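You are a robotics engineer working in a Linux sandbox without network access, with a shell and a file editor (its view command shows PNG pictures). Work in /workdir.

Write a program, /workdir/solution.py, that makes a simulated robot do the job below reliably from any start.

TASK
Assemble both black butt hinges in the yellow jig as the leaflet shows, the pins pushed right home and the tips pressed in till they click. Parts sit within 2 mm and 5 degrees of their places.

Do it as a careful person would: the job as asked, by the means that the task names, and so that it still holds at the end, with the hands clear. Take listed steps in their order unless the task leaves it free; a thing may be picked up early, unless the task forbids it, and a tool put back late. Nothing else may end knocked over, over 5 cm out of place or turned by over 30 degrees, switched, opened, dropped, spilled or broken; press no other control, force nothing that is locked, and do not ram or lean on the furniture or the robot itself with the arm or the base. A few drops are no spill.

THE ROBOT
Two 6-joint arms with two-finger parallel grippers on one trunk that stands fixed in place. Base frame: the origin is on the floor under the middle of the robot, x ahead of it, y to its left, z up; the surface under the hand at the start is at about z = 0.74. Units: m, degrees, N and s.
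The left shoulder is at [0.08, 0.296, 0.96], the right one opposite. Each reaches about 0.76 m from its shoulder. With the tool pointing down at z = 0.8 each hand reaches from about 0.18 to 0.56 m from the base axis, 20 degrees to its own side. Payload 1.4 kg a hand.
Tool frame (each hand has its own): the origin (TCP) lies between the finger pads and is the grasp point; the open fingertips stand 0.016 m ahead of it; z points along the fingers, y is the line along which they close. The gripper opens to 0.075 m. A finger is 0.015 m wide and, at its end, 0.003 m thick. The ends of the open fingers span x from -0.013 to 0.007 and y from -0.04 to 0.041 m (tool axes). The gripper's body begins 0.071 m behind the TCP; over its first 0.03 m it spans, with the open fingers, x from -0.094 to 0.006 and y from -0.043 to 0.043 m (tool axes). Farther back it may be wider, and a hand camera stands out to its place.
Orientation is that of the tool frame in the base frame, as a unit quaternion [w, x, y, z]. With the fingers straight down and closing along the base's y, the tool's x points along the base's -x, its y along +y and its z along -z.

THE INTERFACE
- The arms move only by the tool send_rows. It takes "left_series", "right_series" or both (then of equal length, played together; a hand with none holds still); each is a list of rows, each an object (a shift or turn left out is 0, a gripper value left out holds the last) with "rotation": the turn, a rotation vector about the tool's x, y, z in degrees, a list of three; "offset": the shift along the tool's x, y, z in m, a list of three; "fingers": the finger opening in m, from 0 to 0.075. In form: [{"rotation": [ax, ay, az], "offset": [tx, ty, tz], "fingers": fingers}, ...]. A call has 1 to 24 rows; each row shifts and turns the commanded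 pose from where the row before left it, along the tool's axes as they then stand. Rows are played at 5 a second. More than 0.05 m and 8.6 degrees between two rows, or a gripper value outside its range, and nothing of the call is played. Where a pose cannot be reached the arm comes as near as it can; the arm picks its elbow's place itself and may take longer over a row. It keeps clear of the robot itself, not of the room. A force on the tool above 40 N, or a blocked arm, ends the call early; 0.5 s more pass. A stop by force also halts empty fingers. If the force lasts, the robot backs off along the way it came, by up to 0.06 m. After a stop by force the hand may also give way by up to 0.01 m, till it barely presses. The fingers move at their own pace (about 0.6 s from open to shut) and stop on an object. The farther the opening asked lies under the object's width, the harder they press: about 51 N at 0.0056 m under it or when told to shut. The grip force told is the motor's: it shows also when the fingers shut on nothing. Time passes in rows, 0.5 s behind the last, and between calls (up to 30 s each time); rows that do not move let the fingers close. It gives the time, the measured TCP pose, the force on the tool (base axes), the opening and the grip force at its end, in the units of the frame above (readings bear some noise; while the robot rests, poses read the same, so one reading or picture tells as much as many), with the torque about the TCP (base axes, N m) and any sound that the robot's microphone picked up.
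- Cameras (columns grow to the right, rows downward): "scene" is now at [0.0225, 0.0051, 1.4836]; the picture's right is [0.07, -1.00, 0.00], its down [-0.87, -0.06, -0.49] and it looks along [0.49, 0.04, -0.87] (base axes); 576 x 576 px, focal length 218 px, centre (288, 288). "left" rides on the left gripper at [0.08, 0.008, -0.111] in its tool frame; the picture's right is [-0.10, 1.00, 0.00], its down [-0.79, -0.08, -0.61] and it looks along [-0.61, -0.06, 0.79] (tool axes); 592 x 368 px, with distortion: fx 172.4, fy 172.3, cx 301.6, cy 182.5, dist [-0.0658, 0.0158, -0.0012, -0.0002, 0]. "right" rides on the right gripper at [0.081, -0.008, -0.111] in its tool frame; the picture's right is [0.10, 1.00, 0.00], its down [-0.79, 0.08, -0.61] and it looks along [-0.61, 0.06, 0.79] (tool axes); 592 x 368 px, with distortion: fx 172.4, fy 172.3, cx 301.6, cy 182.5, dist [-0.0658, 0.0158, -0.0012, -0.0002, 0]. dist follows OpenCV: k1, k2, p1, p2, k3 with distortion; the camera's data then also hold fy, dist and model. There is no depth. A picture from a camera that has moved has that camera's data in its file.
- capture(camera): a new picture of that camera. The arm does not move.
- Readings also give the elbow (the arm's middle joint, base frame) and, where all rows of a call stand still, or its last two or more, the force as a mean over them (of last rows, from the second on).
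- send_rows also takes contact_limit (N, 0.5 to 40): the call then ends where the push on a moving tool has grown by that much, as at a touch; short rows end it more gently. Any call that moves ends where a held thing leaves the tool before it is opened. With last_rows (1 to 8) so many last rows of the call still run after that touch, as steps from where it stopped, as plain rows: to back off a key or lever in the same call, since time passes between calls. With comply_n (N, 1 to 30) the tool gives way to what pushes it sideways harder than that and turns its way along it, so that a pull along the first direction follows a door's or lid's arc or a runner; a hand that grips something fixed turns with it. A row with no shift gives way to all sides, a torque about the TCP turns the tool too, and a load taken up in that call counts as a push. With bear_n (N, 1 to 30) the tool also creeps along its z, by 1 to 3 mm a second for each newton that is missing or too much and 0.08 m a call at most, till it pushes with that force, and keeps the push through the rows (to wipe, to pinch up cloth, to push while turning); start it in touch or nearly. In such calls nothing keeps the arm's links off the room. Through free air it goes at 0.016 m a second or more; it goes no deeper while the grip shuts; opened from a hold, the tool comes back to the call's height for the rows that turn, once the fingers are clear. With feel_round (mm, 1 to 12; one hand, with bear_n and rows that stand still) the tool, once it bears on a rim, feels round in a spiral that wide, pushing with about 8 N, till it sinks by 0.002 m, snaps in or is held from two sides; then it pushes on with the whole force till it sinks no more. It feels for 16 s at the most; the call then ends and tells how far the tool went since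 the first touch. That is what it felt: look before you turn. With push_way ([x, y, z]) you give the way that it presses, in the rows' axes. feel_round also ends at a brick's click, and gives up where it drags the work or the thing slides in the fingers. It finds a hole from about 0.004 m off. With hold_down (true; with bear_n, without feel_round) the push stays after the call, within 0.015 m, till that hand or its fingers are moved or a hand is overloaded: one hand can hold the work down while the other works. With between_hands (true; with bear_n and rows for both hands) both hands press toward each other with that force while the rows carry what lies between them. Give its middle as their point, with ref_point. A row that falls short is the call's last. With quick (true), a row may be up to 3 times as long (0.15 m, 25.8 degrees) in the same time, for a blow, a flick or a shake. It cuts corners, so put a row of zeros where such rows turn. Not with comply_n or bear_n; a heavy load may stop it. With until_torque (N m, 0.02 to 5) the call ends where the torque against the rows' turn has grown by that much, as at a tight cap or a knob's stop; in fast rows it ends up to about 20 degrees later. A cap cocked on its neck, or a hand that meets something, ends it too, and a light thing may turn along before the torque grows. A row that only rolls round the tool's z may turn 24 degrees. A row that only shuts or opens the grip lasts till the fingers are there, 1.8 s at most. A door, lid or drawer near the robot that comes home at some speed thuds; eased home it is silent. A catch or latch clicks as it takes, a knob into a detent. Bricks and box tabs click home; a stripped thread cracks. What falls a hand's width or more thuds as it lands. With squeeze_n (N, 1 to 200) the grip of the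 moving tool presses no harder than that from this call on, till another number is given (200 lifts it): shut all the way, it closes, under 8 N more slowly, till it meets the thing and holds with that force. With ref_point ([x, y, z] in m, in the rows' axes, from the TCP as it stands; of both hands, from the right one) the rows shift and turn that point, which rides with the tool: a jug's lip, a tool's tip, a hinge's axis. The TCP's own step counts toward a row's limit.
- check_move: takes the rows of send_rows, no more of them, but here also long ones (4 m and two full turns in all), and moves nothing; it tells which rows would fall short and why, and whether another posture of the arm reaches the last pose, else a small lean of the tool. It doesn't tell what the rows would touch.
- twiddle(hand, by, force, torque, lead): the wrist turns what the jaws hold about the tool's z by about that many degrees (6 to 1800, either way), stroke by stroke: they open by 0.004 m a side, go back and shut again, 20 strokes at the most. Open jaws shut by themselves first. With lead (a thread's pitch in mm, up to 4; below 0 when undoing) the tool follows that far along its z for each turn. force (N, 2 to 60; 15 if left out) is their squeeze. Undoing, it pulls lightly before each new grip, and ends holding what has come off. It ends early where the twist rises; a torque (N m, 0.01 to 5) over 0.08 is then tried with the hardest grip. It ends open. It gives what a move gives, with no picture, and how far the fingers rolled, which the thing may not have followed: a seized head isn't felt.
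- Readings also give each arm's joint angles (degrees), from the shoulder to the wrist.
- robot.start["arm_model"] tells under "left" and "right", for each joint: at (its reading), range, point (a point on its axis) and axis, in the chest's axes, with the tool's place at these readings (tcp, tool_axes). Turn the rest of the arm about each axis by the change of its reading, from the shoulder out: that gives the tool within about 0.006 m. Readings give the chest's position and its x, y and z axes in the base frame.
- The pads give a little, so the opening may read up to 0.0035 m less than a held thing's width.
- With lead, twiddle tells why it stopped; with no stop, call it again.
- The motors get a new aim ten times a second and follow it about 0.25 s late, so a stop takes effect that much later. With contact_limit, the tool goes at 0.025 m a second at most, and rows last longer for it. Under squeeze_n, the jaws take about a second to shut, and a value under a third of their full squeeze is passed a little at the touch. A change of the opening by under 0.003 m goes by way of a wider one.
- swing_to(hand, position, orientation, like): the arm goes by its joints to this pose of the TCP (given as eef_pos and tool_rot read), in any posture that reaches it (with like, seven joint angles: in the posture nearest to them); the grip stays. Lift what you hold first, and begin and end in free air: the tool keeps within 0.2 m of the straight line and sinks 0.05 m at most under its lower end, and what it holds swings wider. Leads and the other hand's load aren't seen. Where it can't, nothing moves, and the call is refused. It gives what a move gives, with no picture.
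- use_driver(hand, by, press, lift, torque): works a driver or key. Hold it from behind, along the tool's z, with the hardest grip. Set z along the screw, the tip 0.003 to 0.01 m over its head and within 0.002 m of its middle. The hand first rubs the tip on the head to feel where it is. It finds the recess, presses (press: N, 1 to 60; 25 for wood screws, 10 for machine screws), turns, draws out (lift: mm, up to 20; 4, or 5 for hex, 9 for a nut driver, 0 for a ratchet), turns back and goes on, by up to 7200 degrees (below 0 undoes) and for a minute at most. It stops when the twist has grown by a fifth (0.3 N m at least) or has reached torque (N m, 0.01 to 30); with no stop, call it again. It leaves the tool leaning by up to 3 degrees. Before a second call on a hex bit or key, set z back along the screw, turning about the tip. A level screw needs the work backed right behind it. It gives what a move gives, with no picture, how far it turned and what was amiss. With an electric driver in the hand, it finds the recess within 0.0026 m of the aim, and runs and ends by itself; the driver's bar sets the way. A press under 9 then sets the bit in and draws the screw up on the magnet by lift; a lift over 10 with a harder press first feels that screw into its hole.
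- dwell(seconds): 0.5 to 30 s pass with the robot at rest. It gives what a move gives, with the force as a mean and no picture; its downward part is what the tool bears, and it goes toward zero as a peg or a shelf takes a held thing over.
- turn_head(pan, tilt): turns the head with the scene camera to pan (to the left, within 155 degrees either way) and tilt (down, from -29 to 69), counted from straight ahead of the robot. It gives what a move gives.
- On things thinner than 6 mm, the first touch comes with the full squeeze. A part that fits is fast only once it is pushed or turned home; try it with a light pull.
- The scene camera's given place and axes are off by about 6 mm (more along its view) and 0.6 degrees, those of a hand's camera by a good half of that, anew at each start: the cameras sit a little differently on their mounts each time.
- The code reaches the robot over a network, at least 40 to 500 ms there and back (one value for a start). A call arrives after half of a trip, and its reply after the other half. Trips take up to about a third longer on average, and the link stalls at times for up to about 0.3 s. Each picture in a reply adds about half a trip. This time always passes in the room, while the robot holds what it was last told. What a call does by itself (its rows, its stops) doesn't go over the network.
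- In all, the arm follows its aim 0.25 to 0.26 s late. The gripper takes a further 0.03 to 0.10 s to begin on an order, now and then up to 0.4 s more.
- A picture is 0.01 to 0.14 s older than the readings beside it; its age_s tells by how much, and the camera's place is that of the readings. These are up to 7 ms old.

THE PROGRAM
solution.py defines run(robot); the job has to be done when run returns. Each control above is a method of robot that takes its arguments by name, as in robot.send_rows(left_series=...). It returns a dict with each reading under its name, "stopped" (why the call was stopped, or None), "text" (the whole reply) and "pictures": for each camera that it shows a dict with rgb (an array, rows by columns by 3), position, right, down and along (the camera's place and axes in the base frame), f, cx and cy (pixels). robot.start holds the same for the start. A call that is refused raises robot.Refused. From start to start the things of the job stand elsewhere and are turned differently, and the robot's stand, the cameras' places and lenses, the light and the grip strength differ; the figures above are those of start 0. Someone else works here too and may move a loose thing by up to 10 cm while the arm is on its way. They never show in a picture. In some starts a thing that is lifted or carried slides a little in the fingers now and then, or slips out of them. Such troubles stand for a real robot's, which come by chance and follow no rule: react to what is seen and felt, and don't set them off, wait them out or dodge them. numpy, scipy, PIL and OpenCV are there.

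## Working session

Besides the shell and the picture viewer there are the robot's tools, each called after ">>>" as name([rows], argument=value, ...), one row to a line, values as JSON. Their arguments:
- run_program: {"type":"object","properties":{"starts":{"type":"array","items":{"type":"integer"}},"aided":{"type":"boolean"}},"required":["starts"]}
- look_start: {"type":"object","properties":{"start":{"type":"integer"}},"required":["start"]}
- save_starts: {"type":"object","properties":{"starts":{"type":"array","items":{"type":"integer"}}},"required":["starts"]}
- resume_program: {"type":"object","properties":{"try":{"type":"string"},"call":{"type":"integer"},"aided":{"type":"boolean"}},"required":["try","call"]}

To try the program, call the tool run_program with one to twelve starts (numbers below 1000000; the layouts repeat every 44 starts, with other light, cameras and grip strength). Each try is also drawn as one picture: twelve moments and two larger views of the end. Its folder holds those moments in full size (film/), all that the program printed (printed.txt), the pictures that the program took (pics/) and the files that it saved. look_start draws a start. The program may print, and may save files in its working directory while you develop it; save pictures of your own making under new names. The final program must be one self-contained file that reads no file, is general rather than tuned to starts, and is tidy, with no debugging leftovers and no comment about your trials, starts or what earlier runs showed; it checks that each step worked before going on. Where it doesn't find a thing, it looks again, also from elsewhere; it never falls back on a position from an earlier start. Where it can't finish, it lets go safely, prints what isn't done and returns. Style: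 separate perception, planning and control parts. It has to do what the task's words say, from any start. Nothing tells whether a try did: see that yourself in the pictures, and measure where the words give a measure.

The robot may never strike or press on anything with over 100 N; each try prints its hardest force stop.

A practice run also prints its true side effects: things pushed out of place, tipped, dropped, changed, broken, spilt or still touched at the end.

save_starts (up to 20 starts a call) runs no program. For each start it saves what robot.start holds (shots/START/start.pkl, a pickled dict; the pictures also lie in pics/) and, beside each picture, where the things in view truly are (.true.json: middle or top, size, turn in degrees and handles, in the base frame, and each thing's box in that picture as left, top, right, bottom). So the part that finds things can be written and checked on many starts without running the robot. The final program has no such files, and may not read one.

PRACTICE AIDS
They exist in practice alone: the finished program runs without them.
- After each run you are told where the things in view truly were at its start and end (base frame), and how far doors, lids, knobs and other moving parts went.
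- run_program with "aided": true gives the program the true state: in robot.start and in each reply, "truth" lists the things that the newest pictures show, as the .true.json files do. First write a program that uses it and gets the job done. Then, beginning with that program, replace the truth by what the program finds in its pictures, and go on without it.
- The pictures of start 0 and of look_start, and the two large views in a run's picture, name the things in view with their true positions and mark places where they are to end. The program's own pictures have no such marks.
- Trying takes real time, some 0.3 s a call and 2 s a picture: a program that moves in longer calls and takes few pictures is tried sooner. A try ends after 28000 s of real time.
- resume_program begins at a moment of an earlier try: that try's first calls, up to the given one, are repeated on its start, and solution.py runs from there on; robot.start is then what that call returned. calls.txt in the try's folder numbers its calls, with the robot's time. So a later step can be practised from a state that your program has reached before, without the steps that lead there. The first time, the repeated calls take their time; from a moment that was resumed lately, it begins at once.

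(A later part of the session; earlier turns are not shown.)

```bash
cd /workdir && cat src/a_base.py src/b_shapes.py src/c_vision.py
```

```text
"""Assembles two butt hinges in their jig: for each nest two leaves, then the pin, then the tip.

The parts of this file, in order:
  geometry    rigid motions, and the shapes of the jig, the holders, the parts and the hand
  perception  the shapes are searched for in the pictures, and their edges fitted to them
  planning    the arm's kinematics and errors, and the choice of grips and viewpoints
  control     the moves of one arm
  the job     the steps of the leaflet, each with its check
"""
import itertools

import cv2
import numpy as np
from scipy.spatial import ConvexHull
from scipy.spatial.transform import Rotation

MM = 0.001
DEG = np.pi / 180
X, Y, Z = np.eye(3)


class Trouble(Exception):
    """A step did not go as planned."""


# ======================================================================================
# Geometry: rigid motions (4 x 4 matrices; a twist is a shift followed by a rotation vector)
# ======================================================================================

def unit(v):
    v = np.asarray(v, float)
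    return v / np.maximum(np.linalg.norm(v, axis=-1, keepdims=True), 1e-12)


def rot(vector):
    return cv2.Rodrigues(np.asarray(vector, float))[0]


def rot_vector(matrix):
    return Rotation.from_matrix(matrix).as_rotvec()


def pose(position=(0, 0, 0), axes=None):
    out = np.eye(4)
    out[:3, 3] = position
    if axes is not None:
        out[:3, :3] = axes
    return out


def inverse(a):
    return pose(-a[:3, :3].T @ a[:3, 3], a[:3, :3].T)


def apply(a, points):
    return np.asarray(points, float) @ a[:3, :3].T + a[:3, 3]


def shifted(a, shift):
    return pose(a[:3, 3] + shift, a[:3, :3])


def twisted(a, twist):
    """The pose shifted, and turned about its own origin, along the outer axes."""
    return pose(a[:3, 3] + twist[:3], rot(twist[3:]) @ a[:3, :3])


def turned_about(a, point, vector):
    return pose(point, rot(vector)) @ shifted(a, -np.asarray(point))


def twist_between(a, b):
    return np.r_[b[:3, 3] - a[:3, 3], rot_vector(b[:3, :3] @ a[:3, :3].T)]


def heading(a):
    return np.arctan2(a[1, 0], a[0, 0])


def spread(shifts, turns, axes=np.eye(3)):
    """Root of a twist's covariance, from its deviations in mm and degrees along the given axes."""
    return np.kron(np.eye(2), axes) * np.r_[np.ones(3) * shifts * MM, np.ones(3) * turns * DEG]


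# ======================================================================================
# Geometry: the shapes, made of convex pieces (sizes in mm; a hinge's axis runs along y)
# ======================================================================================

TABLE_Z = 0.74
TABLE, YELLOW, STEEL, BLACK, WOOD, BRASS, HIDDEN = range(7)

KNUCKLE_RADIUS = 6.5 * MM
KNUCKLE_PITCH = 20.25 * MM
HINGE_HALF_LENGTH = 50 * MM
PLATE_THICKNESS = 3 * MM
HEAD_LENGTH = 16.5 * MM
GROOVE_DISTANCE = 3.5 * MM      # from a head's shoulder to the groove around it
PIN_LENGTH = 92 * MM
STEM_LENGTH = 6.5 * MM
NESTS = np.array([(55, 0, 30.5), (-65, 0, 30.5)]) * MM      # hinge axes in the jig, far nest first

# A finger's outline as its camera sees it, in tool axes; y counts outward from the gap.
FINGER_OUTLINE = np.array([(-36.9, 1.25, -20), (-6.3, -0.25, 13.85), (5.15, 0.15, 15.8), (5.9, 2.75, 16),
                           (6.15, 7.6, -11.7), (6.55, 22.35, -48)]) * MM


class Solid:
    """A convex piece of a body, in one paint."""

    def __init__(self, corners, paint):
        self.corners, self.paint = np.asarray(corners, float) * MM, paint
        hull = ConvexHull(self.corners)
        keys = np.round(hull.equations * [1, 1, 1, 10], 4) + 0.0
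        _, first, face = np.unique(keys, axis=0, return_index=True, return_inverse=True)
        face = face.ravel()
        self.planes = hull.equations[first]
        edges = np.array([(*np.delete(hull.simplices[i], k), face[i], face[j])
                          for i, around in enumerate(hull.neighbors) for k, j in enumerate(around)
                          if face[i] < face[j]])
        self.ends, self.faces = edges[:, :2], edges[:, 2:]
        self.centre = (self.corners.min(0) + self.corners.max(0)) / 2
        self.radius = np.linalg.norm(self.corners - self.centre, axis=1).max()

    def hit(self, eyes, rays):
        """Which rays meet the solid, and how far from their eyes."""
        to_centre = self.centre - eyes
        along = np.sum(rays * to_centre, axis=1)
        near = np.flatnonzero((np.sum(to_centre ** 2, axis=1) - along ** 2 < self.radius ** 2)
                              & (along > -self.radius))
        slope = rays[near] @ self.planes[:, :3].T
        slope[slope == 0] = 1e-12
        reach = -self.heights(eyes[near] if len(eyes) > 1 else eyes) / slope
        enter = np.where(slope < 0, reach, 0).max(axis=1)
        met = enter < np.where(slope > 0, reach, np.inf).min(axis=1)
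        return near[met], enter[met]

    def heights(self, points):
        """How far the points lie outside each face."""
        return points @ self.planes[:, :3].T + self.planes[:, 3]


class Body:
    """A rigid thing and where it is thought to be."""

    def __init__(self, name, shape, place):
        self.name, self.shape, self.pose = name, shape, place
        self.strayed = False

    def at(self, place):
        return Body(self.name, self.shape, place)

    def corners(self):
        return apply(self.pose, np.concatenate([solid.corners for solid in self.shape]))

    def centre(self):
        corners = self.corners()
        return (corners.min(0) + corners.max(0)) / 2

    def distances(self, points):
        """About how far the points lie from the body; below zero inside it."""
        own = apply(inverse(self.pose), points)
        return np.min([solid.heights(own).max(axis=1) for solid in self.shape], axis=0)


def cast(eyes, rays, bodies):
    """Depth and paint of what each ray meets first; the table lies behind all."""
    eyes = np.atleast_2d(eyes)
    depth = np.where(rays[:, 2] < 0, (TABLE_Z - eyes[:, 2]) / np.minimum(rays[:, 2], -1e-9), np.inf)
    paint = np.full(len(rays), TABLE)
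    for body in bodies:
        own_eyes, own_rays = apply(inverse(body.pose), eyes), rays @ body.pose[:3, :3]
        for solid in body.shape:
            met, reach = solid.hit(own_eyes, own_rays)
            front = reach < depth[met]
            depth[met[front]], paint[met[front]] = reach[front], solid.paint
    return depth, paint


def box(xs, ys, zs, paint):
    return Solid(list(itertools.product(xs, ys, zs)), paint)


def round_piece(profile, paint):
    """A piece turned about y, from (y, radius) pairs."""
    angles = (np.arange(20) + 0.5) * np.pi / 10
    return Solid([(1.006 * r * np.cos(a), y, 1.006 * r * np.sin(a)) for y, r in profile for a in angles], paint)


def bolt(x, y, radius, zs, sides):
    angles = np.arange(sides) * 2 * np.pi / sides
    return Solid([(x + radius * np.cos(a), y + radius * np.sin(a), z) for z in zs for a in angles], BLACK)


def board(half_x, half_y):
    """The wooden foot of a holder, screwed down at two corners."""
    return [box((-half_x, half_x), (-half_y, half_y), (0, 7.45), WOOD),
            *(bolt(s * (half_x - 7.5), -s * (half_y - 7.6), 4.4, (7.45, 8.45), 12) for s in (-1, 1))]


def jig_shape():
    def wall(foot, top, flare):
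        return [(0, foot), (0, 24.8), (flare, top), (7.1, top), (7.6, top - 0.5), (7.6, foot)]

    shape = [box((-119.2, 119.2), (-85.2, 85.2), (0, 7.3), YELLOW)]
    shape += [bolt(x, y, 6.2, (7.3, 12), 6) for x in (-108.3, 108.3) for y in (-74.7, 74.7)]
    for middle, side in itertools.product((60, -60), (-1, 1)):
        shape.append(box((middle - 48.6, middle + 48.6), (side * 17.4, side * 50.4), (7.3, 24), YELLOW))
        for end, inner in ((1, 16), (-1, 26)):
            shape.append(Solid([(middle + end * (41.65 + out), side * y, z)
                                for out, z in wall(24, 30.9, 2.6) for y in (19, 49.8)], STEEL))
            shape.append(Solid([(middle + end * x, side * (50.25 + out), z)
                                for out, z in wall(7.3, 32.2, 4.6) for x in (inner, 49)], STEEL))
    return shape


def tray_shape():
    return board(84.7, 134.5) + [box((-71.5, 66), (middle + side * 18.8, middle + side * 44.2), (7.45, 18), WOOD)
                                 for middle in (-67, 67) for side in (-1, 1)]


def pin_rack_shape():
    return board(44.7, 65.7) + [box((x - 4, x + 4), (y - 4, y + 4), (7.45, 21.3), WOOD)
                                for x in (-24, 24) for y in (-30, 38)]


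def tip_rack_shape():
    return board(21.6, 54.7) + [box((-4, 4), (y - 7, y + 7), (7.45, 17), WOOD) for y in (-28, 28)]


def leaf_shape(width, knuckles):
    """The plate, which runs to x = width, then the knuckles, then the webs that join them."""
    inner, spans = np.copysign(7.6, width), [(20.25 * k - 9.4, 20.25 * k + 9.4) for k in knuckles]
    return [box((inner, width), (-49.85, 49.85), (-6.5, -3.55), BLACK),
            *(round_piece([(y, 6.3) for y in span], BLACK) for span in spans),
            *(box((0, inner), span, (-6.5, -3.55), BLACK) for span in spans)]


def button_shape(way, length, taper):
    """A pin or a tip: its origin is at the shoulder, and its shank runs the given way along y."""
    return [round_piece([(0, 6.4), (-way * 12.4, 6.4), (-way * 15, 5.2), (-way * 16.2, 2.6)], BRASS),
            round_piece([(0, 2.8), (way * (length - taper), 2.8), (way * length, 1.3)], BRASS)]


def hand_shape(gap, margin=0.0):
    """The fingers and the gripper's body, grown by a margin."""
    def section(z, back, inner, outer, side):
        return [(x, side * (gap / 2 / MM + y), z) for x in (back - 1.4 * margin, 6.1 + margin)
                for y in (inner - margin, outer + margin)]

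    levels = [(16 + margin, -4.4, 0, 2.8), (-11.7, -29.4, 0.9, 7.6), (-66, -78, 2.5, 30)]
    fingers = [Solid(section(*low, side) + section(*high, side), HIDDEN)
               for side in (-1, 1) for low, high in zip(levels, levels[1:])]
    return fingers + [box((-100, 12), (-60, 60), (-200, -56), HIDDEN)]


JIG, TRAY, PIN_RACK, TIP_RACK = "jig", "leaf tray", "pin rack", "tip rack"
LEAF3, LEAF2, PIN, TIP = "three-knuckle leaf", "two-knuckle leaf", "pin", "tip"
SHAPES = {JIG: jig_shape(), TRAY: tray_shape(), PIN_RACK: pin_rack_shape(), TIP_RACK: tip_rack_shape(),
          LEAF3: leaf_shape(46.1, (-2, 0, 2)), LEAF2: leaf_shape(-35.8, (-1, 1)),
          PIN: button_shape(1, 91.7, 5), TIP: button_shape(-1, 6, 2.3)}


def body_of(name, place):
    return Body(name, SHAPES[name], place)


# ======================================================================================
# Perception: pictures, and the edges of the known shapes in them
# ======================================================================================

# Lightness and warmth of each paint, against the table's.
PAINT_LOOK = np.array([(0, 0), (0.03, 0.68), (0, 0.08), (-0.14, -0.03), (0, 0.33), (0.06, 0.62), (0, 0)])


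class Picture:
    """A picture with its lens; pose is the camera's place, first as read and then as fitted."""

    def __init__(self, shot):
        self.focal = np.array([shot["f"], shot.get("fy", shot["f"])], float)
        self.centre = np.array([shot["cx"], shot["cy"]], float) - 0.5
        self.dist = np.array(shot.get("dist", np.zeros(5)), float)
        axes = Rotation.from_matrix(np.column_stack([shot["right"], shot["down"], shot["along"]])).as_matrix()
        self.pose = pose(shot["position"], axes)
        self.rgb = balance(np.asarray(shot["rgb"], np.float32))
        self.size = np.array(self.rgb.shape[1::-1])
        self.look = appearance(cv2.GaussianBlur(self.rgb, (0, 0), 0.6))

    def project(self, points):
        local = (points - self.pose[:3, 3]) @ self.pose[:3, :3]
        flat = np.clip(local[..., :2] / np.maximum(local[..., 2:], 1e-3), -3, 3)
        x, y = flat[..., 0], flat[..., 1]
        k1, k2, p1, p2, k3 = self.dist
        r2 = x * x + y * y
        radial = 1 + r2 * (k1 + r2 * (k2 + r2 * k3))
        bent = np.stack([x * radial + 2 * p1 * x * y + p2 * (r2 + 2 * x * x),
                         y * radial + 2 * p2 * x * y + p1 * (r2 + 2 * y * y)], -1)
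        return bent * self.focal + self.centre

    def rays(self, pixels):
        flat = (np.asarray(pixels, float).reshape(-1, 1, 2) - self.centre) / self.focal
        if len(flat):
            flat = cv2.undistortPointsIter(flat, np.eye(3), self.dist, None, None, (cv2.TERM_CRITERIA_COUNT, 12, 0))
        return unit(np.c_[flat[:, 0], np.ones(len(flat))]) @ self.pose[:3, :3].T

    def on_level(self, pixels, height):
        rays, eye = self.rays(pixels), self.pose[:3, 3]
        return eye + rays * ((height - eye[2]) / np.minimum(rays[:, 2], -1e-3))[:, None]

    def shows(self, pixels, margin=3):
        return np.all((pixels > margin) & (pixels < self.size - 1 - margin), axis=-1)


def balance(rgb):
    """Takes out the colour cast; most of what the cameras see is grey."""
    pixels = rgb[::4, ::4].reshape(-1, 3)
    pixels = pixels[(pixels.min(axis=1) > 35) & (pixels.max(axis=1) < 235)]
    tints = pixels / pixels.mean(axis=1, keepdims=True)
    grey = tints[np.abs(tints - 1).max(axis=1, initial=0) < 0.2]
    return rgb / np.median(grey, axis=0) if len(grey) > 50 else rgb


def appearance(rgb):
    """Lightness and warmth (yellow against blue) of each pixel; warmth hardly changes in shadow."""
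    warm = (0.65 * rgb[..., 0] + 0.35 * rgb[..., 1]) + 8
    return np.stack([0.25 * np.log(warm), 1 - (rgb[..., 2] + 8) / warm], -1).astype(np.float32)


def sample(image, pixels):
    pixels = pixels.astype(np.float32)
    return cv2.remap(image, pixels[..., 0], pixels[..., 1], cv2.INTER_CUBIC, borderMode=cv2.BORDER_REPLICATE)


def profiles(image, pixels, across, offsets):
    """The image along a short line across each edge point, smoothed a little along the edge."""
    spots = pixels[:, None] + across[:, None] * offsets[:, None]
    along = (across[:, ::-1] * [1, -1])[:, None]
    return sum(sample(image, spots + k * along) for k in (-1, 0, 1)) / 3


def edge_offsets(rgb, pixels, across):
    """How far across from each point the colour is halfway between the edge's two sides."""
    offsets = np.arange(-2.5, 2.6, 0.25)
    colours = profiles(rgb, pixels, across, offsets)
    colours = colours - 0.6 * colours.mean(axis=2, keepdims=True)
    change = unit(colours[:, -4] - colours[:, 3])
    middles = offsets[1:] - 0.125
    slope = np.maximum(np.einsum("nkc,nc->nk", np.diff(colours, axis=1), change), 0)
    slope = slope ** 2 * np.exp(-0.5 * (middles / 2.0) ** 2) + 1e-9
    return slope @ middles / slope.sum(axis=1)


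def edge_slopes(picture, points, across, pivot):
    """Pixels that edge points move across their edges, for a twist about a pivot."""
    pixels = picture.project(points)
    by_shift = np.stack([np.sum((picture.project(points + 1e-5 * axis) - pixels) * across, axis=1)
                         for axis in np.eye(3)], 1) / 1e-5
    return np.c_[by_shift, np.cross(points - pivot, by_shift)]


class Outline:
    """Points on those edges of a body where the picture should change from one paint to another."""

    def __init__(self, picture, body, scene, spacing=3.0):
        eye = picture.pose[:3, 3]
        own_eye = apply(inverse(body.pose), eye)
        segments = []
        for solid in body.shape:
            front = (solid.heights(own_eye) > 0)[solid.faces]
            segments.append(solid.corners[solid.ends[front[:, 0] != front[:, 1]]])
        segments = np.concatenate(segments)
        ends = picture.project(apply(body.pose, segments))
        length = np.minimum(np.linalg.norm(ends[:, 1] - ends[:, 0], axis=1), 600)
        count = np.maximum(np.round(length / spacing), 1).astype(int)
        which = np.repeat(np.arange(len(count)), count)
        share = (np.arange(len(which)) - np.repeat(np.cumsum(count) - count, count) + 0.5) / count[which]
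        run = segments[which, 1] - segments[which, 0]
        points = segments[which, 0] + share[:, None] * run
        placed = apply(body.pose, points)
        pixels = picture.project(placed)
        along = unit(picture.project(apply(body.pose, points + 1e-4 * unit(run))) - pixels)
        across = along[:, ::-1] * [1, -1]
        keep = np.flatnonzero(picture.shows(pixels) & ((placed - eye) @ picture.pose[:3, 2] > 0.02))

        sides = pixels[keep, None] + across[keep, None] * np.array([-1.5, -0.3, 0.3, 1.5])[:, None]
        depth, paint = cast(eye, picture.rays(sides), scene)
        depth, paint = depth.reshape(-1, 4), paint.reshape(-1, 4)
        step = PAINT_LOOK[paint[:, 2]] - PAINT_LOOK[paint[:, 1]]
        good = ((depth[:, 1:3].min(axis=1) > np.linalg.norm(placed[keep] - eye, axis=1) - 2.5 * MM)
                & (paint[:, 0] == paint[:, 1]) & (paint[:, 2] == paint[:, 3])
                & (np.linalg.norm(step, axis=1) > 0.05) & np.all(paint != HIDDEN, axis=1))
        keep = keep[good]
        self.body, self.points, self.across = body, points[keep], across[keep]
        self.step, self.paints = step[good], paint[good, 1:3]
        self.weight = np.minimum(length / count / spacing, 1)[which][keep]

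    def pixels(self, picture):
        return picture.project(apply(self.body.pose, self.points))

    def response(self, picture, reach):
        """How well the picture steps in the expected way, at half pixels across each edge point."""
        offsets = np.arange(-reach - 1, reach + 1.1, 0.5)
        look = profiles(picture.look, self.pixels(picture), self.across, offsets)
        slope = np.einsum("nkc,nc->nk", look[:, 4:] - look[:, :-4], self.step)
        return offsets[2:-2], slope / np.sum(self.step ** 2, axis=1, keepdims=True)

    def match(self, picture, reach):
        """Finds the edge next to each point; sets where it lies and how clear it is."""
        self.found = self.pixels(picture)
        self.clear = np.zeros(len(self.points))
        if not len(self.points):
            return
        offsets, response = self.response(picture, reach)
        middle = response[:, 1:-1]
        peaks = np.where((middle >= response[:, :-2]) & (middle > response[:, 2:]), middle, 0)
        best = np.argmax(np.minimum(peaks, 0.6) * np.exp(-0.5 * (offsets[1:-1] / reach) ** 2), axis=1)
        self.clear = np.clip((peaks[np.arange(len(best)), best] - 0.08) / 0.25, 0, 1)
        found = self.found + self.across * offsets[1:-1][best, None]
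        self.found = found + self.across * edge_offsets(picture.rgb, found, self.across)[:, None]

    def misses(self, picture):
        return np.sum((self.found - self.pixels(picture)) * self.across, axis=1)

    def gradient(self, picture, pivot):
        return edge_slopes(picture, apply(self.body.pose, self.points), self.across, pivot)

    def support(self, picture):
        """The share of the outline that the picture confirms."""
        good = self.clear * (np.abs(self.misses(picture)) < 1.0)
        return float(self.weight @ good / max(self.weight.sum(), 4))
```

```bash
cd /workdir && cat src/d_fit.py
```

```text
# ======================================================================================
# Perception: fitting the camera's pose and the parts' poses to a picture
# ======================================================================================

class Unknown:
    """A body whose pose a fit may change, by a twist about a pivot with a known spread."""

    def __init__(self, body, root, pivot=None, held=False):
        self.body, self.root, self.held = body, root, held
        self.mean = body.pose
        self.pivot = body.pose[:3, 3] if pivot is None else pivot
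        self.steps = np.zeros(6)

    def motion(self):
        twist = self.root @ self.steps
        return shifted(turned_about(pose(), self.pivot, twist[3:]), twist[:3])


def lying(body, shift=1.5, turn=1.5):
    """A part that lies flat and may have moved by about so many mm and degrees."""
    return Unknown(body, spread(np.array([shift, shift, 0.05]), np.array([0.03, 0.03, turn])))


class View:
    """One picture, with the hand (or head) that took it."""

    def __init__(self, picture, carrier, mount, scene):
        self.picture, self.carrier, self.mount = picture, carrier, mount
        self.scene = scene + [carrier.body]
        self.unknowns, self.outlines = [], {}
        self.covariance = carrier.root @ carrier.root.T
        self.update()

    def update(self):
        carried = self.carrier.motion()
        self.carrier.body.pose = carried @ self.carrier.mean
        self.picture.pose = self.carrier.body.pose @ self.mount
        for unknown in self.unknowns:
            unknown.body.pose = (carried if unknown.held else pose()) @ unknown.motion() @ unknown.mean

    def slopes(self, outline, unknown):
        """Pixels that the outline moves across itself for each step of an unknown."""
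        pivot = apply(unknown.body.pose @ inverse(unknown.mean), unknown.pivot)
        slopes = outline.gradient(self.picture, pivot) @ unknown.root
        return -slopes if unknown is self.carrier else slopes

    def search(self, unknown, bodies):
        """Tries many poses of an unknown, so that the fit begins at the right edges."""
        outlines = [Outline(self.picture, body, self.scene, 4.0) for body in bodies]
        outlines = [outline for outline in outlines if len(outline.points)]
        if not outlines:
            return
        slopes = np.concatenate([self.slopes(outline, unknown) for outline in outlines])
        blur = np.percentile(np.linalg.norm(slopes, axis=1), 80)
        if blur < 0.8:
            return
        reach = int(min(4 * blur + 2, 45))
        response = np.concatenate([np.clip(outline.response(self.picture, reach)[1], 0, 0.5) * outline.weight[:, None]
                                   for outline in outlines]).astype(np.float32)
        random = np.random.default_rng(len(slopes))
        mean, scatter = np.zeros(6), 1.5 * np.eye(6)
        for width in np.geomspace(np.clip(0.6 * blur, 1.2, 6), 1.2, 5):
            smooth = np.pad(cv2.GaussianBlur(response, (0, 0), sigmaX=width, sigmaY=0.01), ((0, 0), (1, 1)))
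            trials = random.multivariate_normal(mean, scatter, 1500)
            cells = np.clip((2 * (trials @ slopes.T + reach) + 1.5).astype(int), 0, smooth.shape[1] - 1)
            scores = (smooth[np.arange(len(slopes)), cells].sum(axis=1)
                      - 0.1 * np.sum((trials + unknown.steps) ** 2, axis=1))
            best = trials[np.argsort(-scores)[:50]]
            mean, scatter = best.mean(axis=0), 1.5 * np.cov(best.T)
        unknown.steps = unknown.steps + best[0]
        self.update()

    def refine(self, bodies, reaches):
        """Least squares on the edges of the bodies, for the camera and all unknowns together."""
        unknowns = [self.carrier] + self.unknowns
        for reach in reaches:
            self.outlines = {body: Outline(self.picture, body, self.scene) for body in bodies}
            for outline in self.outlines.values():
                outline.match(self.picture, reach)
            for _ in range(3):
                normal = np.eye(6 * len(unknowns))
                pull = -np.concatenate([unknown.steps for unknown in unknowns])
                for body, outline in self.outlines.items():
                    own = [unknown for unknown in unknowns if unknown.body is body]
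                    moving = own if own and own[0].held else own + [self.carrier]
                    rows = np.hstack([self.slopes(outline, unknown) if unknown in moving
                                      else np.zeros((len(outline.points), 6)) for unknown in unknowns])
                    misses = outline.misses(self.picture)
                    weights = outline.weight * outline.clear / ((0.3 * reach) ** 2 + misses ** 2)
                    normal += rows.T @ (rows * weights[:, None])
                    pull += rows.T @ (weights * misses)
                for unknown, step in zip(unknowns, np.linalg.solve(normal, pull).reshape(-1, 6)):
                    unknown.steps = unknown.steps + step
                self.update()
            self.covariance = self.carrier.root @ np.linalg.inv(normal)[:6, :6] @ self.carrier.root.T

    def register(self, anchors):
        """Finds the camera's true pose from bodies whose poses are known."""
        self.search(self.carrier, anchors)
        self.refine(anchors, (4, 3, 2))

    def measure(self, anchors, unknowns):
        """Finds the poses of parts in a registered picture."""
        self.unknowns = unknowns
        for unknown in unknowns:
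            self.search(unknown, [unknown.body])
        self.refine(anchors + [unknown.body for unknown in unknowns], (3, 2, 2))

    def support(self, body):
        return self.outlines[body].support(self.picture)


def head_gap(picture, seat, outward):
    """How far a pin's or tip's head stands out from its seat, told by the groove around it."""
    toward = unit(np.cross(np.cross(outward, picture.pose[:3, 3] - seat), outward))
    ring = np.array([rot(angle * outward) @ toward for angle in np.linspace(-35, 35, 11) * DEG]) * KNUCKLE_RADIUS
    along = np.arange(-1, 32, 0.25) * MM
    light, warmth = sample(appearance(picture.rgb),
                           picture.project(seat + along[:, None, None] * outward + ring)).mean(axis=1).T
    dip = np.minimum(light[:-12], light[12:]) - light[6:-6]
    dip[np.minimum(warmth[:-12], warmth[12:]) < 0.3] = 0
    if dip.max() < 0.01:
        raise Trouble("the head is not to be seen at the hinge's end")
    return along[6 + np.argmax(dip)] - GROOVE_DISTANCE


def calibrate(mount, shots):
    """Where a camera truly sits on its hand, from the fingers' outline in (picture, gap) pairs."""
    shares = np.concatenate([k + (np.arange(count) + 0.5) / count for k, count in enumerate((16, 3, 2, 8, 12))])

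    def outline(gap, ahead=0.0):
        one = np.stack([np.interp(shares + ahead, np.arange(6), column) for column in FINGER_OUTLINE.T], 1)
        return np.r_[one + gap / 2 * Y, (one + gap / 2 * Y) * [1, -1, 1]]

    shifts = np.array(list(itertools.product(np.arange(-12, 12.1, 1.2), repeat=3))) * MM
    scores = -0.05 * np.sum((shifts / (4 * MM)) ** 2, axis=1)
    for picture, gap in shots:
        picture.pose = mount
        light = np.log(picture.rgb + 10)
        edges = np.linalg.norm(np.dstack([cv2.Sobel(light, -1, *way) / 8 for way in ((1, 0), (0, 1))]), axis=2)
        edges = cv2.GaussianBlur(np.minimum(edges, 0.1), (0, 0), 0.8)
        scores = scores + sample(edges, picture.project(outline(gap) - shifts[:, None])).sum(axis=1)

    root = spread(3.5, 0.35)
    steps = np.linalg.solve(root, np.r_[shifts[np.argmax(scores)], 0, 0, 0])
    confirmed = []
    for reach in (3, 2, 2, 1.5, 1.5):
        normal, pull, confirmed = np.eye(6), -steps, []
        for picture, gap in shots:
            picture.pose = twisted(mount, root @ steps)
            points = outline(gap)
            pixels = picture.project(points)
            across = unit(picture.project(outline(gap, 0.01)) - pixels)[:, ::-1] * [1, -1]
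            offsets = np.arange(-reach - 0.75, reach + 0.8, 0.25)
            light = np.log(np.maximum(profiles(picture.rgb, pixels, across, offsets), 0) + 10)
            contrast, offsets = np.linalg.norm(light[:, 6:] - light[:, :-6], axis=2), offsets[3:-3]
            best = np.argmax(np.minimum(contrast, 0.3 + 0.05 * contrast) * np.exp(-0.5 * (offsets / reach) ** 2), axis=1)
            misses = offsets[best] + edge_offsets(picture.rgb, pixels + across * offsets[best, None], across)
            clear = np.clip((contrast[np.arange(len(best)), best] - 0.08) / 0.2, 0, 1)
            rows = -edge_slopes(picture, points, across, picture.pose[:3, 3]) @ root
            weights = clear / ((0.25 * reach) ** 2 + misses ** 2)
            normal += rows.T @ (rows * weights[:, None])
            pull = pull + rows.T @ (weights * misses)
            confirmed.append(clear * (np.abs(misses) < 0.6))
        steps = steps + np.linalg.solve(normal, pull)
    if np.max(confirmed, axis=0).mean() < 0.6:
        raise Trouble("a hand camera does not show its fingers clearly")
    return twisted(mount, root @ steps)


# ======================================================================================
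# Perception: searching a picture for a kind of thing
# ======================================================================================

def ramp(value, low, high):
    return np.clip((value - low) / (high - low), 0, 1)


def evidence(picture, paint):
    """For each pixel, how much it looks like the paint."""
    light, warmth = picture.look[..., 0], picture.look[..., 1]
    if paint == WOOD:
        return ramp(warmth, 0.1, 0.22) * ramp(warmth, 0.6, 0.5)
    if paint == BLACK:
        around = cv2.morphologyEx(cv2.medianBlur(light, 5), cv2.MORPH_CLOSE, np.ones((91, 91), np.uint8))
        return ramp(around - light, 0.03, 0.1) * ramp(warmth, 0.2, 0.08)
    return ramp(warmth, 0.42, 0.55)


def top_view(shape, turn, cell, size):
    image = np.zeros((size, size), np.uint8)
    for solid in shape:
        corners = (solid.corners @ rot(turn * Z).T)[:, :2] / cell + size // 2
        cv2.fillConvexPoly(image, cv2.convexHull(np.round(16 * corners[:, ::-1]).astype(np.int32)), 255, cv2.LINE_AA, 4)
    return image.astype(np.float32) / 255


def likely_places(picture, field, shape, level, middle, span, turns, cell, count):
    """Poses at which the shape, seen from above, covers the most evidence and has the least around it."""
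    steps = np.arange(-span, span, cell)
    grid = np.stack(np.broadcast_arrays(middle[0] + steps[:, None], middle[1] + steps, level), -1)
    pixels = picture.project(grid)
    flat = sample(field.astype(np.float32), pixels) * picture.shows(pixels, 0)
    extent = np.abs(np.concatenate([solid.corners for solid in shape])[:, :2]).max(axis=0)
    size = 2 * int(np.linalg.norm(extent) / cell) + 11
    scores = []
    for turn in turns:
        inside = top_view(shape, turn, cell, size)
        ring = cv2.dilate(inside, np.ones((7, 7), np.uint8)) - inside
        scores.append(cv2.filter2D(flat, -1, inside / inside.sum() - 0.7 * ring / ring.sum(),
                                   borderType=cv2.BORDER_CONSTANT))
    scores, best_turn = np.max(scores, axis=0), np.argmax(scores, axis=0)
    places = []
    for _ in range(count):
        at = np.unravel_index(np.argmax(scores), scores.shape)
        if scores[at] < 0.2:
            break
        places.append(pose(grid[at], rot(turns[best_turn[at]] * Z)))
        scores[np.linalg.norm(grid - grid[at], axis=-1) < 12 * MM] = 0
    return places


def find_fixtures(picture):
    """The jig and the three holders, from a picture of the head camera."""
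    fixtures = {}
    head = Unknown(Body("head", [], picture.pose), np.zeros((6, 6)))
    rows, columns = np.indices(picture.rgb.shape[:2])
    ground = picture.on_level(np.c_[columns.ravel(), rows.ravel()], TABLE_Z + 7 * MM)
    free = np.ones(rows.shape, bool)
    for name, paint in ((JIG, YELLOW), (TRAY, WOOD), (PIN_RACK, WOOD), (TIP_RACK, WOOD)):
        found = []
        for place in likely_places(picture, evidence(picture, paint) * free, SHAPES[name][:1], TABLE_Z + 10 * MM,
                                   (0.4, 0.0), 0.7, np.arange(-30, 31, 5) * DEG, 4 * MM, 3):
            body = body_of(name, shifted(place, -10 * MM * Z))
            view = View(picture, head, pose(), [*fixtures.values(), body])
            view.measure([], [lying(body, 6, 3)])
            found.append((view.support(body), body))
        support, body = max(found, key=lambda pair: pair[0], default=(0, None))
        if support < 0.4:
            raise Trouble(f"the {name} is not to be seen")
        fixtures[name] = body
        free &= (body.distances(ground) > 25 * MM).reshape(free.shape)
    return fixtures


def laid_down(name, place, fixtures):
    """The part at that spot of the table, at the height at which it would rest there."""
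    if name in (PIN, TIP):
        rack, height = (fixtures[PIN_RACK], 24.3 * MM) if name == PIN else (fixtures[TIP_RACK], 23.3 * MM)
        middle = body_of(name, place).centre()
        posts = apply(rack.pose, [solid.centre for solid in rack.shape[3:]])
        along = np.abs((posts - middle) @ rack.pose[:3, :2])
        if np.any(np.all(along < (7 * MM, 45 * MM if name == PIN else 12 * MM), axis=1)):
            return body_of(name, shifted(place, (TABLE_Z + height - place[2, 3]) * Z))
    low, high = SHAPES[name][0].corners.min(axis=0), SHAPES[name][0].corners.max(axis=0)
    probes = apply(place, low + (high - low) * np.array(list(itertools.product((0.2, 0.8), np.linspace(0.1, 0.9, 9), (0,)))))
    probes[:, 2] = TABLE_Z + 0.1
    ground = TABLE_Z + 0.1 - np.percentile(cast(probes, np.tile(-Z, (len(probes), 1)), fixtures.values())[0], 15)
    return body_of(name, shifted(place, (ground + KNUCKLE_RADIUS - place[2, 3]) * Z))


def find_parts(view, names, fixtures, middle, level):
    """The loose parts of these kinds that a registered picture from above shows."""
    picture = view.picture
    rows, columns = np.mgrid[1:picture.size[1]:3, 1:picture.size[0]:3]
    paints = cast(picture.pose[:3, 3], picture.rays(np.c_[columns.ravel(), rows.ravel()]), view.scene)[1]
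    paints = cv2.resize(paints.reshape(rows.shape).astype(np.uint8), tuple(picture.size), interpolation=cv2.INTER_NEAREST)
    found = []
    for name in names:
        paint = SHAPES[name][0].paint
        alike = np.isin(paints, (HIDDEN, BLACK) if paint == BLACK else (HIDDEN, YELLOW, BRASS)).astype(np.uint8)
        field = evidence(picture, paint) * (1 - cv2.dilate(alike, np.ones((3, 3), np.uint8)))
        for place in likely_places(picture, field, SHAPES[name], level, middle, 0.22,
                                   np.arange(0, 360, 6) * DEG, 2 * MM, 6):
            seen = picture.project(body_of(name, place).centre())
            body = laid_down(name, place, fixtures)
            shift = picture.on_level(seen, body.pose[2, 3] - 3 * MM)[0] - body_of(name, place).centre()
            body = laid_down(name, shifted(place, shift), fixtures)
            steady = Unknown(view.carrier.body, np.zeros((6, 6)))
            trial = View(picture, steady, view.mount, view.scene[:-1] + [body])
            trial.measure([], [lying(body, 3, 3 if name != TIP else 10)])
            outline = trial.outlines[body]
            if trial.support(body) > 0.55:
                found.append((outline.weight.sum() * (2 * trial.support(body) - 1), body))
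    parts = []
    for _, body in sorted(found, key=lambda pair: -pair[0]):
        inner = np.array([apply(body.pose, solid.centre) for solid in body.shape])
        if all(other.distances(inner).min() > 3 * MM for other in parts):
            parts.append(body)
    return parts
```

```bash
cd /workdir && cat src/e_plan.py src/f_control.py
```

```text
# ======================================================================================
# Planning: the arm's kinematics and its errors
# ======================================================================================

class Kinematics:
    """The six moving joints of one arm, from the robot's own arm model."""

    def __init__(self, start, side):
        model = start["arm_model"][side]
        self.moving = [i for i, (low, high) in enumerate(model["range"]) if high > low]
        chest = pose(start["chest position"], np.array(start["chest axes"]).T)
        self.home = np.radians(model["at"])[self.moving]
        self.limits = np.radians(model["range"])[self.moving]
        self.points = apply(chest, np.array(model["point"])[self.moving])
        self.axes = unit(np.array(model["axis"])[self.moving]) @ chest[:3, :3].T
        self.tool = chest @ pose(model["tcp"], Rotation.from_matrix(np.array(model["tool_axes"]).T).as_matrix())

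    def forward(self, angles):
        """The tool's pose, and its twist for each joint's turn."""
        turn, shift = np.eye(3), np.zeros(3)
        axes, points = np.empty((6, 3)), np.empty((6, 3))
        for i in range(6):
            axes[i], points[i] = turn @ self.axes[i], turn @ self.points[i] + shift
            turn = turn @ rot(self.axes[i] * (angles[i] - self.home[i]))
            shift = points[i] - turn @ self.points[i]
        tool = pose(shift, turn) @ self.tool
        return tool, np.vstack([np.cross(axes, tool[:3, 3] - points).T, axes.T])

    def solve(self, goal, angles):
        """Joint angles for a pose, sought from the given ones; None where it is out of reach."""
        scale = np.array([1, 1, 1, 0.2, 0.2, 0.2])
        for _ in range(25):
            tool, jacobian = self.forward(angles)
            miss = np.r_[goal[:3, 3] - tool[:3, 3], cv2.Rodrigues(goal[:3, :3] @ tool[:3, :3].T)[0].ravel()] * scale
            if np.linalg.norm(miss) < 3e-5:
                return angles
            jacobian = jacobian * scale[:, None]
            step = np.linalg.solve(jacobian.T @ jacobian + 2e-5 * np.eye(6), jacobian.T @ miss)
            angles = np.clip(angles + step * min(1, 0.4 / np.abs(step).max()), *self.limits.T)
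        return None

    def strain(self, goal):
        """Zero for a pose in easy reach, one or more near a joint's end, infinite out of reach."""
        angles = self.solve(goal, np.radians([0, 35, 80, 45, 90, 0]))
        if angles is None:
            return np.inf
        room = np.minimum(angles - self.limits[:, 0], self.limits[:, 1] - angles)
        if angles[2] > np.pi / 2:
            room[2] += 40 * DEG
        return float(np.sum(np.maximum((np.radians([16, 16, 65, 16, 16, 14]) - room)
                                       / np.radians([8, 8, 22, 8, 8, 6]), 0) ** 2))


class ArmError:
    """Learns from the pictures how the true tool pose differs from the reading (a Gaussian process).

    The difference is a sum of joint offsets, the joints' play, an error common to the whole
    table, and a rest that changes slowly with the posture.
    """

    OFFSETS = np.radians([1.2, 1.2, 1.2, 2.0, 2.0, 3.0])
    PLAY = np.radians([0.2, 0.1, 0.1, 0.15, 0.25, 0.3])
    COMMON = spread(np.array([7, 7, 2]), np.array([0.3, 0.3, 1.0])) ** 2
    REST = spread(3, 0.7) ** 2

    def __init__(self, kinematics):
        self.kinematics, self.states, self.errors, self.noises = kinematics, [], [], []
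        self.precision = np.zeros((0, 0))

    def state(self, angles, travel):
        return angles, travel, self.kinematics.forward(angles)[1]

    def kernel(self, a, b):
        joints = self.OFFSETS ** 2 + self.PLAY ** 2 * np.exp(-np.abs(a[1] - b[1]) / (0.5 * DEG))
        near = np.exp(-0.5 * np.sum((a[0] - b[0]) ** 2) / (25 * DEG) ** 2)
        return (a[2] * joints) @ b[2].T + self.COMMON + near * self.REST

    def learn(self, angles, travel, error, covariance):
        self.states.append(self.state(angles, travel))
        self.errors.append(error)
        self.noises.append(covariance + spread(0.1, 0.05) ** 2)
        self.precision = np.linalg.inv(np.block([[self.kernel(a, b) + (noise if a is b else 0) for b in self.states]
                                                 for a, noise in zip(self.states, self.noises)]))

    def predict(self, angles, travel):
        """The expected error and its covariance."""
        here = self.state(angles, travel)
        if not self.states:
            return np.zeros(6), self.kernel(here, here)
        cross = np.hstack([self.kernel(here, state) for state in self.states])
        gain = cross @ self.precision
        return gain @ np.concatenate(self.errors), self.kernel(here, here) - gain @ cross.T


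# ======================================================================================
# Planning: grips and viewpoints
# ======================================================================================

DOWN = np.diag([-1.0, 1.0, -1.0])


def astride(side, lean, slant):
    """The tool's axes for fingers that close across a hinge's axis, with the camera outward.

    The fingers lean away from the robot, about that axis, and slant toward the robot's middle;
    both lengthen the reach.
    """
    return rot(-lean * Y) @ rot(-side * slant * X) @ rot(-side * np.pi / 2 * Z) @ DOWN


def grip_on(side, along, depth, lean, slant):
    """The tool's pose in a part's axes: the pads meet the axis at y = along and reach depth beyond it."""
    axes = astride(side, 0, slant)
    pad = (FINGER_OUTLINE * [1, 0, 1] @ axes.T)[:, 1:]
    lowest = np.argmin(pad[:, 1])
    level = pad[lowest, 1] + depth
    ends = [np.interp(level, edge[:, 1], edge[:, 0]) for edge in (pad[lowest::-1], pad[lowest:])]
    return pose(axes=rot(-lean * Y)) @ pose((0, along - np.mean(ends), -level), axes)


def grip_for(name, side, lean, slant):
    """Leaves are held by a knuckle, as deep as the plate allows; pins and tips by the head."""
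    above_plate = KNUCKLE_RADIUS - PLATE_THICKNESS
    if name == LEAF3:
        depth = min((above_plate + KNUCKLE_RADIUS * np.sin(lean)) / np.cos(lean), 5.5 * MM)
        return grip_on(side, 0, depth, lean, slant)
    if name == LEAF2:
        depth = (above_plate - (KNUCKLE_RADIUS + 2.8 * MM) * np.sin(lean)) / np.cos(lean)
        return grip_on(side, side * KNUCKLE_PITCH, depth, lean, slant)
    return grip_on(side, -7.5 * MM if name == PIN else 9.5 * MM, 4.5 * MM, lean, slant)


def tipped(seat, angle):
    """A two-knuckle leaf's pose with its outer edge on the seat and its knuckles raised."""
    edge = apply(seat, SHAPES[LEAF2][0].corners.min(axis=0))
    return turned_about(seat, edge, -angle * seat[:3, 1])


def plan_transfer(kinematics, side, part, seat):
    """The grip for taking a part, and the part's pose for bringing it to its seat.

    A pin or tip may be turned about its axis on the way, and a two-knuckle leaf may arrive
    tipped, where the seat needs a greater lean than the grip can have.
    """
    plans = []
    leans = np.arange(0, 36, 4) * DEG
    for slant in np.arange(0, 41, 5) * DEG:
        grips = [grip_for(part.name, side, lean, slant) for lean in leans]
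        taking = [kinematics.strain(part.pose @ grip) for grip in grips]
        bringing = [kinematics.strain(seat @ grip) for grip in grips]
        for first, second in itertools.product(range(len(leans)), repeat=2):
            turn = leans[second] - leans[first]
            cost = taking[first] + bringing[second] + ((leans[first] / DEG) ** 2 + (leans[second] / DEG) ** 2) / 60 ** 2
            if part.name == LEAF3:
                cost += (slant / (45 * DEG)) ** 2 + ((leans[first] - 12 * DEG) / (25 * DEG)) ** 2 + (np.inf if turn else 0)
                arrival = seat
            elif part.name == LEAF2:
                cost += (slant / (35 * DEG)) ** 2 + (leans[first] / (9 * DEG)) ** 4 + (turn / (16 * DEG)) ** 2
                cost += np.inf if turn < 0 else 0
                arrival = tipped(seat, turn)
            else:
                cost += ((slant - 28 * DEG) / (20 * DEG)) ** 2
                arrival = seat @ pose(axes=rot(-turn * Y))
            plans.append((cost, grips[first], arrival))
    cost, grip, arrival = min(plans, key=lambda plan: plan[0])
    if cost > 12:
        raise Trouble(f"the {part.name} cannot be brought to its place from where it lies")
    return grip, arrival


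def easiest(kinematics, choices):
    """Of (cost, pose) pairs, the pose with the least cost and strain together."""
    cost, tool = min(((cost + kinematics.strain(tool), tool) for cost, tool in choices), key=lambda pair: pair[0])
    if cost > 12:
        raise Trouble("a place is out of the arm's reach")
    return tool


LEANS = np.arange(0, 41, 5) * DEG


def overhead(kinematics, point, distance):
    """A tool pose from which the hand's camera looks down on a point, with the fingers beyond it."""
    bearing = np.arctan2(*(point - kinematics.points[0])[1::-1])
    return easiest(kinematics, ((lean, pose(point, rot(bearing * Z) @ rot(-lean * Y) @ DOWN)
                                 @ pose((-0.045, 0, 0.11 - distance))) for lean in LEANS))


def close_view(kinematics, side, seat, distance):
    """A tool pose from which the hand's camera looks along a hinge and down on a seat."""
    return easiest(kinematics, (((lean / (45 * DEG)) ** 2 + (slant / (40 * DEG)) ** 2,
                                 seat @ pose(axes=astride(side, lean, slant)) @ pose((-0.05, 0, 0.11 - distance)))
                                for lean, slant in itertools.product(LEANS, repeat=2)))


def plan_push(kinematics, side, seat):
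    """The tool's pose with the fingers' slanted edges against a head that is home, and where they touch."""
    def against(lean, slant):
        upper, lower = FINGER_OUTLINE[:2] * [1, 0, 1] @ astride(side, 0, slant).T
        touch = lower + (upper - lower) * 5 * MM / (upper - lower)[2]
        return seat @ pose(axes=rot(-lean * Y)) @ pose(side * HEAD_LENGTH * Y - touch, astride(side, 0, slant))

    tool = easiest(kinematics, (((lean / (45 * DEG)) ** 2 + ((slant - 32 * DEG) / (15 * DEG)) ** 2, against(lean, slant))
                                for lean, slant in itertools.product(LEANS, LEANS[3:])))
    return tool, apply(inverse(tool) @ seat, side * HEAD_LENGTH * Y)


# ======================================================================================
# Control: one arm
# ======================================================================================

OPEN = 0.075
JOINT_STIFFNESS = np.array([80, 80, 80, 10, 10, 10])      # N m per radian


class Arm:
    """Moves are given in true poses; the arm turns them into commands for its soft joints."""

    def __init__(self, robot, name):
        self.robot, self.name, self.side = robot, name, 1 if name == "left" else -1
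        self.kinematics = Kinematics(robot.start, name)
        self.error = ArmError(self.kinematics)
        self.angles, self.travel = self.kinematics.home, np.zeros(6)
        self.note(robot.start)
        self.command = self.reading
        self.mount = None           # the camera's pose in the tool frame
        self.held = None            # the part in the fingers
        self.hold = None            # its pose in the tool frame
        self.clicks = 0             # how many snaps were heard during this arm's moves

    def note(self, reply):
        w, x, y, z = reply[f"{self.name}_tool_rot"]
        self.reading = pose(reply[f"{self.name}_eef_pos"], Rotation.from_quat([x, y, z, w]).as_matrix())
        angles = np.radians(reply[f"{self.name}_joint angles"])[self.kinematics.moving]
        self.travel = self.travel + np.abs(angles - self.angles)
        self.angles, self.reply = angles, reply
        self.gap = reply[f"{self.name}_finger_gap"]
        self.force = np.array(reply[f"{self.name}_force"])

    @property
    def tool(self):
        """The best guess of the true tool pose."""
        return twisted(self.reading, self.error.predict(self.angles, self.travel)[0])

    def reading_at(self, goal):
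        """What the arm would read at a true pose."""
        reading, angles = twisted(goal, twist_between(self.tool, self.reading)), self.angles
        for _ in range(2):
            angles = self.kinematics.solve(reading, angles)
            if angles is None:
                raise Trouble(f"a pose is out of the {self.name} arm's reach")
            travel = self.travel + np.abs(angles - self.angles)
            reading = twisted(goal, -self.error.predict(angles, travel)[0])
        return reading

    def capture(self):
        return Picture(self.robot.capture(camera=self.name)["pictures"][self.name])

    def swing(self, goal):
        x, y, z, w = Rotation.from_matrix(goal[:3, :3]).as_quat()
        self.note(self.robot.swing_to(hand=self.name, position=goal[:3, 3].tolist(),
                                      orientation=[float(v) for v in (w, x, y, z)]))
        self.command = goal

    def play(self, commands, step=25 * MM, fingers=None, **options):
        """Leads the command along straight lines, by at most step a row."""
        rows = []
        for command in commands:
            twist = twist_between(self.command, command)
            count = int(max(np.linalg.norm(twist[:3]) / step, np.linalg.norm(twist[3:]) / (7 * DEG))) + 1
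            for _ in range(count):
                following = twisted(self.command, twist / count)
                change, self.command = inverse(self.command) @ following, following
                rows.append({"offset": change[:3, 3].tolist(), "rotation": (rot_vector(change[:3, :3]) / DEG).tolist()})
        if fingers is not None:
            rows[0]["fingers"] = float(fingers)
        for first in range(0, len(rows), 24):
            self.note(self.robot.send_rows(**{f"{self.name}_series": rows[first:first + 24]}, **options))
            self.clicks += any(sound in str(self.reply.get("heard")) for sound in ("snap", "click"))
            if self.reply["stopped"]:
                self.command = self.reading
                raise Trouble(f"the {self.name} arm stopped: {self.reply['stopped']}")

    def move(self, *goals, **options):
        """Goes through true poses; the command keeps its present lead over the reading."""
        lead = twist_between(self.reading, self.command)
        self.play([twisted(self.reading_at(goal), lead) for goal in goals], **options)

    def settle(self, goal, within=1.0, tries=5, point=(0, 0, 0)):
        """Corrects the command till a point of the tool rests within so many mm of its true goal."""
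        lead = twist_between(self.reading, self.command)
        for _ in range(tries):
            if np.linalg.norm((twist_between(self.reading, self.command) - lead)[:3]) > 14 * MM:
                self.play([twisted(self.reading, lead)], step=5 * MM)
                raise Trouble(f"something is in the {self.name} hand's way")
            tool = self.tool
            miss = twist_between(tool, goal)
            if (np.all(np.abs(apply(goal, point) - apply(tool, point)) < np.multiply(within, MM))
                    and np.abs(miss[3:]).max() < max(np.min(within), 0.8) * DEG):
                return True
            self.play([twisted(self.command, 0.7 * miss)], step=5 * MM)
        return False

    def reach(self, goal, within=1.0, tries=5, point=(0, 0, 0), **options):
        self.move(goal, **options)
        return self.settle(goal, within, tries, point)

    def fingers(self, gap, **options):
        self.play([self.command], fingers=gap, **options)

    def short(self, goal, way):
        """How far the tool still has to go along a way."""
        return (goal[:3, 3] - self.tool[:3, 3]) @ way

    def feed(self, goal, way, till, slack, steer):
        """Follows a line to till short of its goal; False where the tool falls behind by the slack."""
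        lag = 0.0
        while (short := self.short(goal, way)) > till:
            stride = min(slack / 3, short - till + 1.5 * MM)
            aside = twist_between(self.tool, shifted(goal, -short * way))
            self.play([twisted(self.command, steer * aside + np.r_[stride * way, 0, 0, 0])], step=3 * MM)
            lag += stride - (short - self.short(goal, way))
            if lag > slack:
                return False
        return True

    def push(self, force, point):
        """Leads the command on, so that the joints exert that much more force at a point of the tool."""
        tool, jacobian = self.kinematics.forward(self.angles)
        torques = jacobian.T @ np.r_[force, np.cross(tool[:3, :3] @ point, force)]
        angles = self.kinematics.solve(self.command, self.angles)
        if angles is None:
            raise Trouble(f"the {self.name} arm cannot push any harder there")
        before, after = (self.kinematics.forward(angles + share * torques / JOINT_STIFFNESS)[0] for share in (0, 1))
        self.play([twisted(self.command, twist_between(before, after))], step=5 * MM)
```

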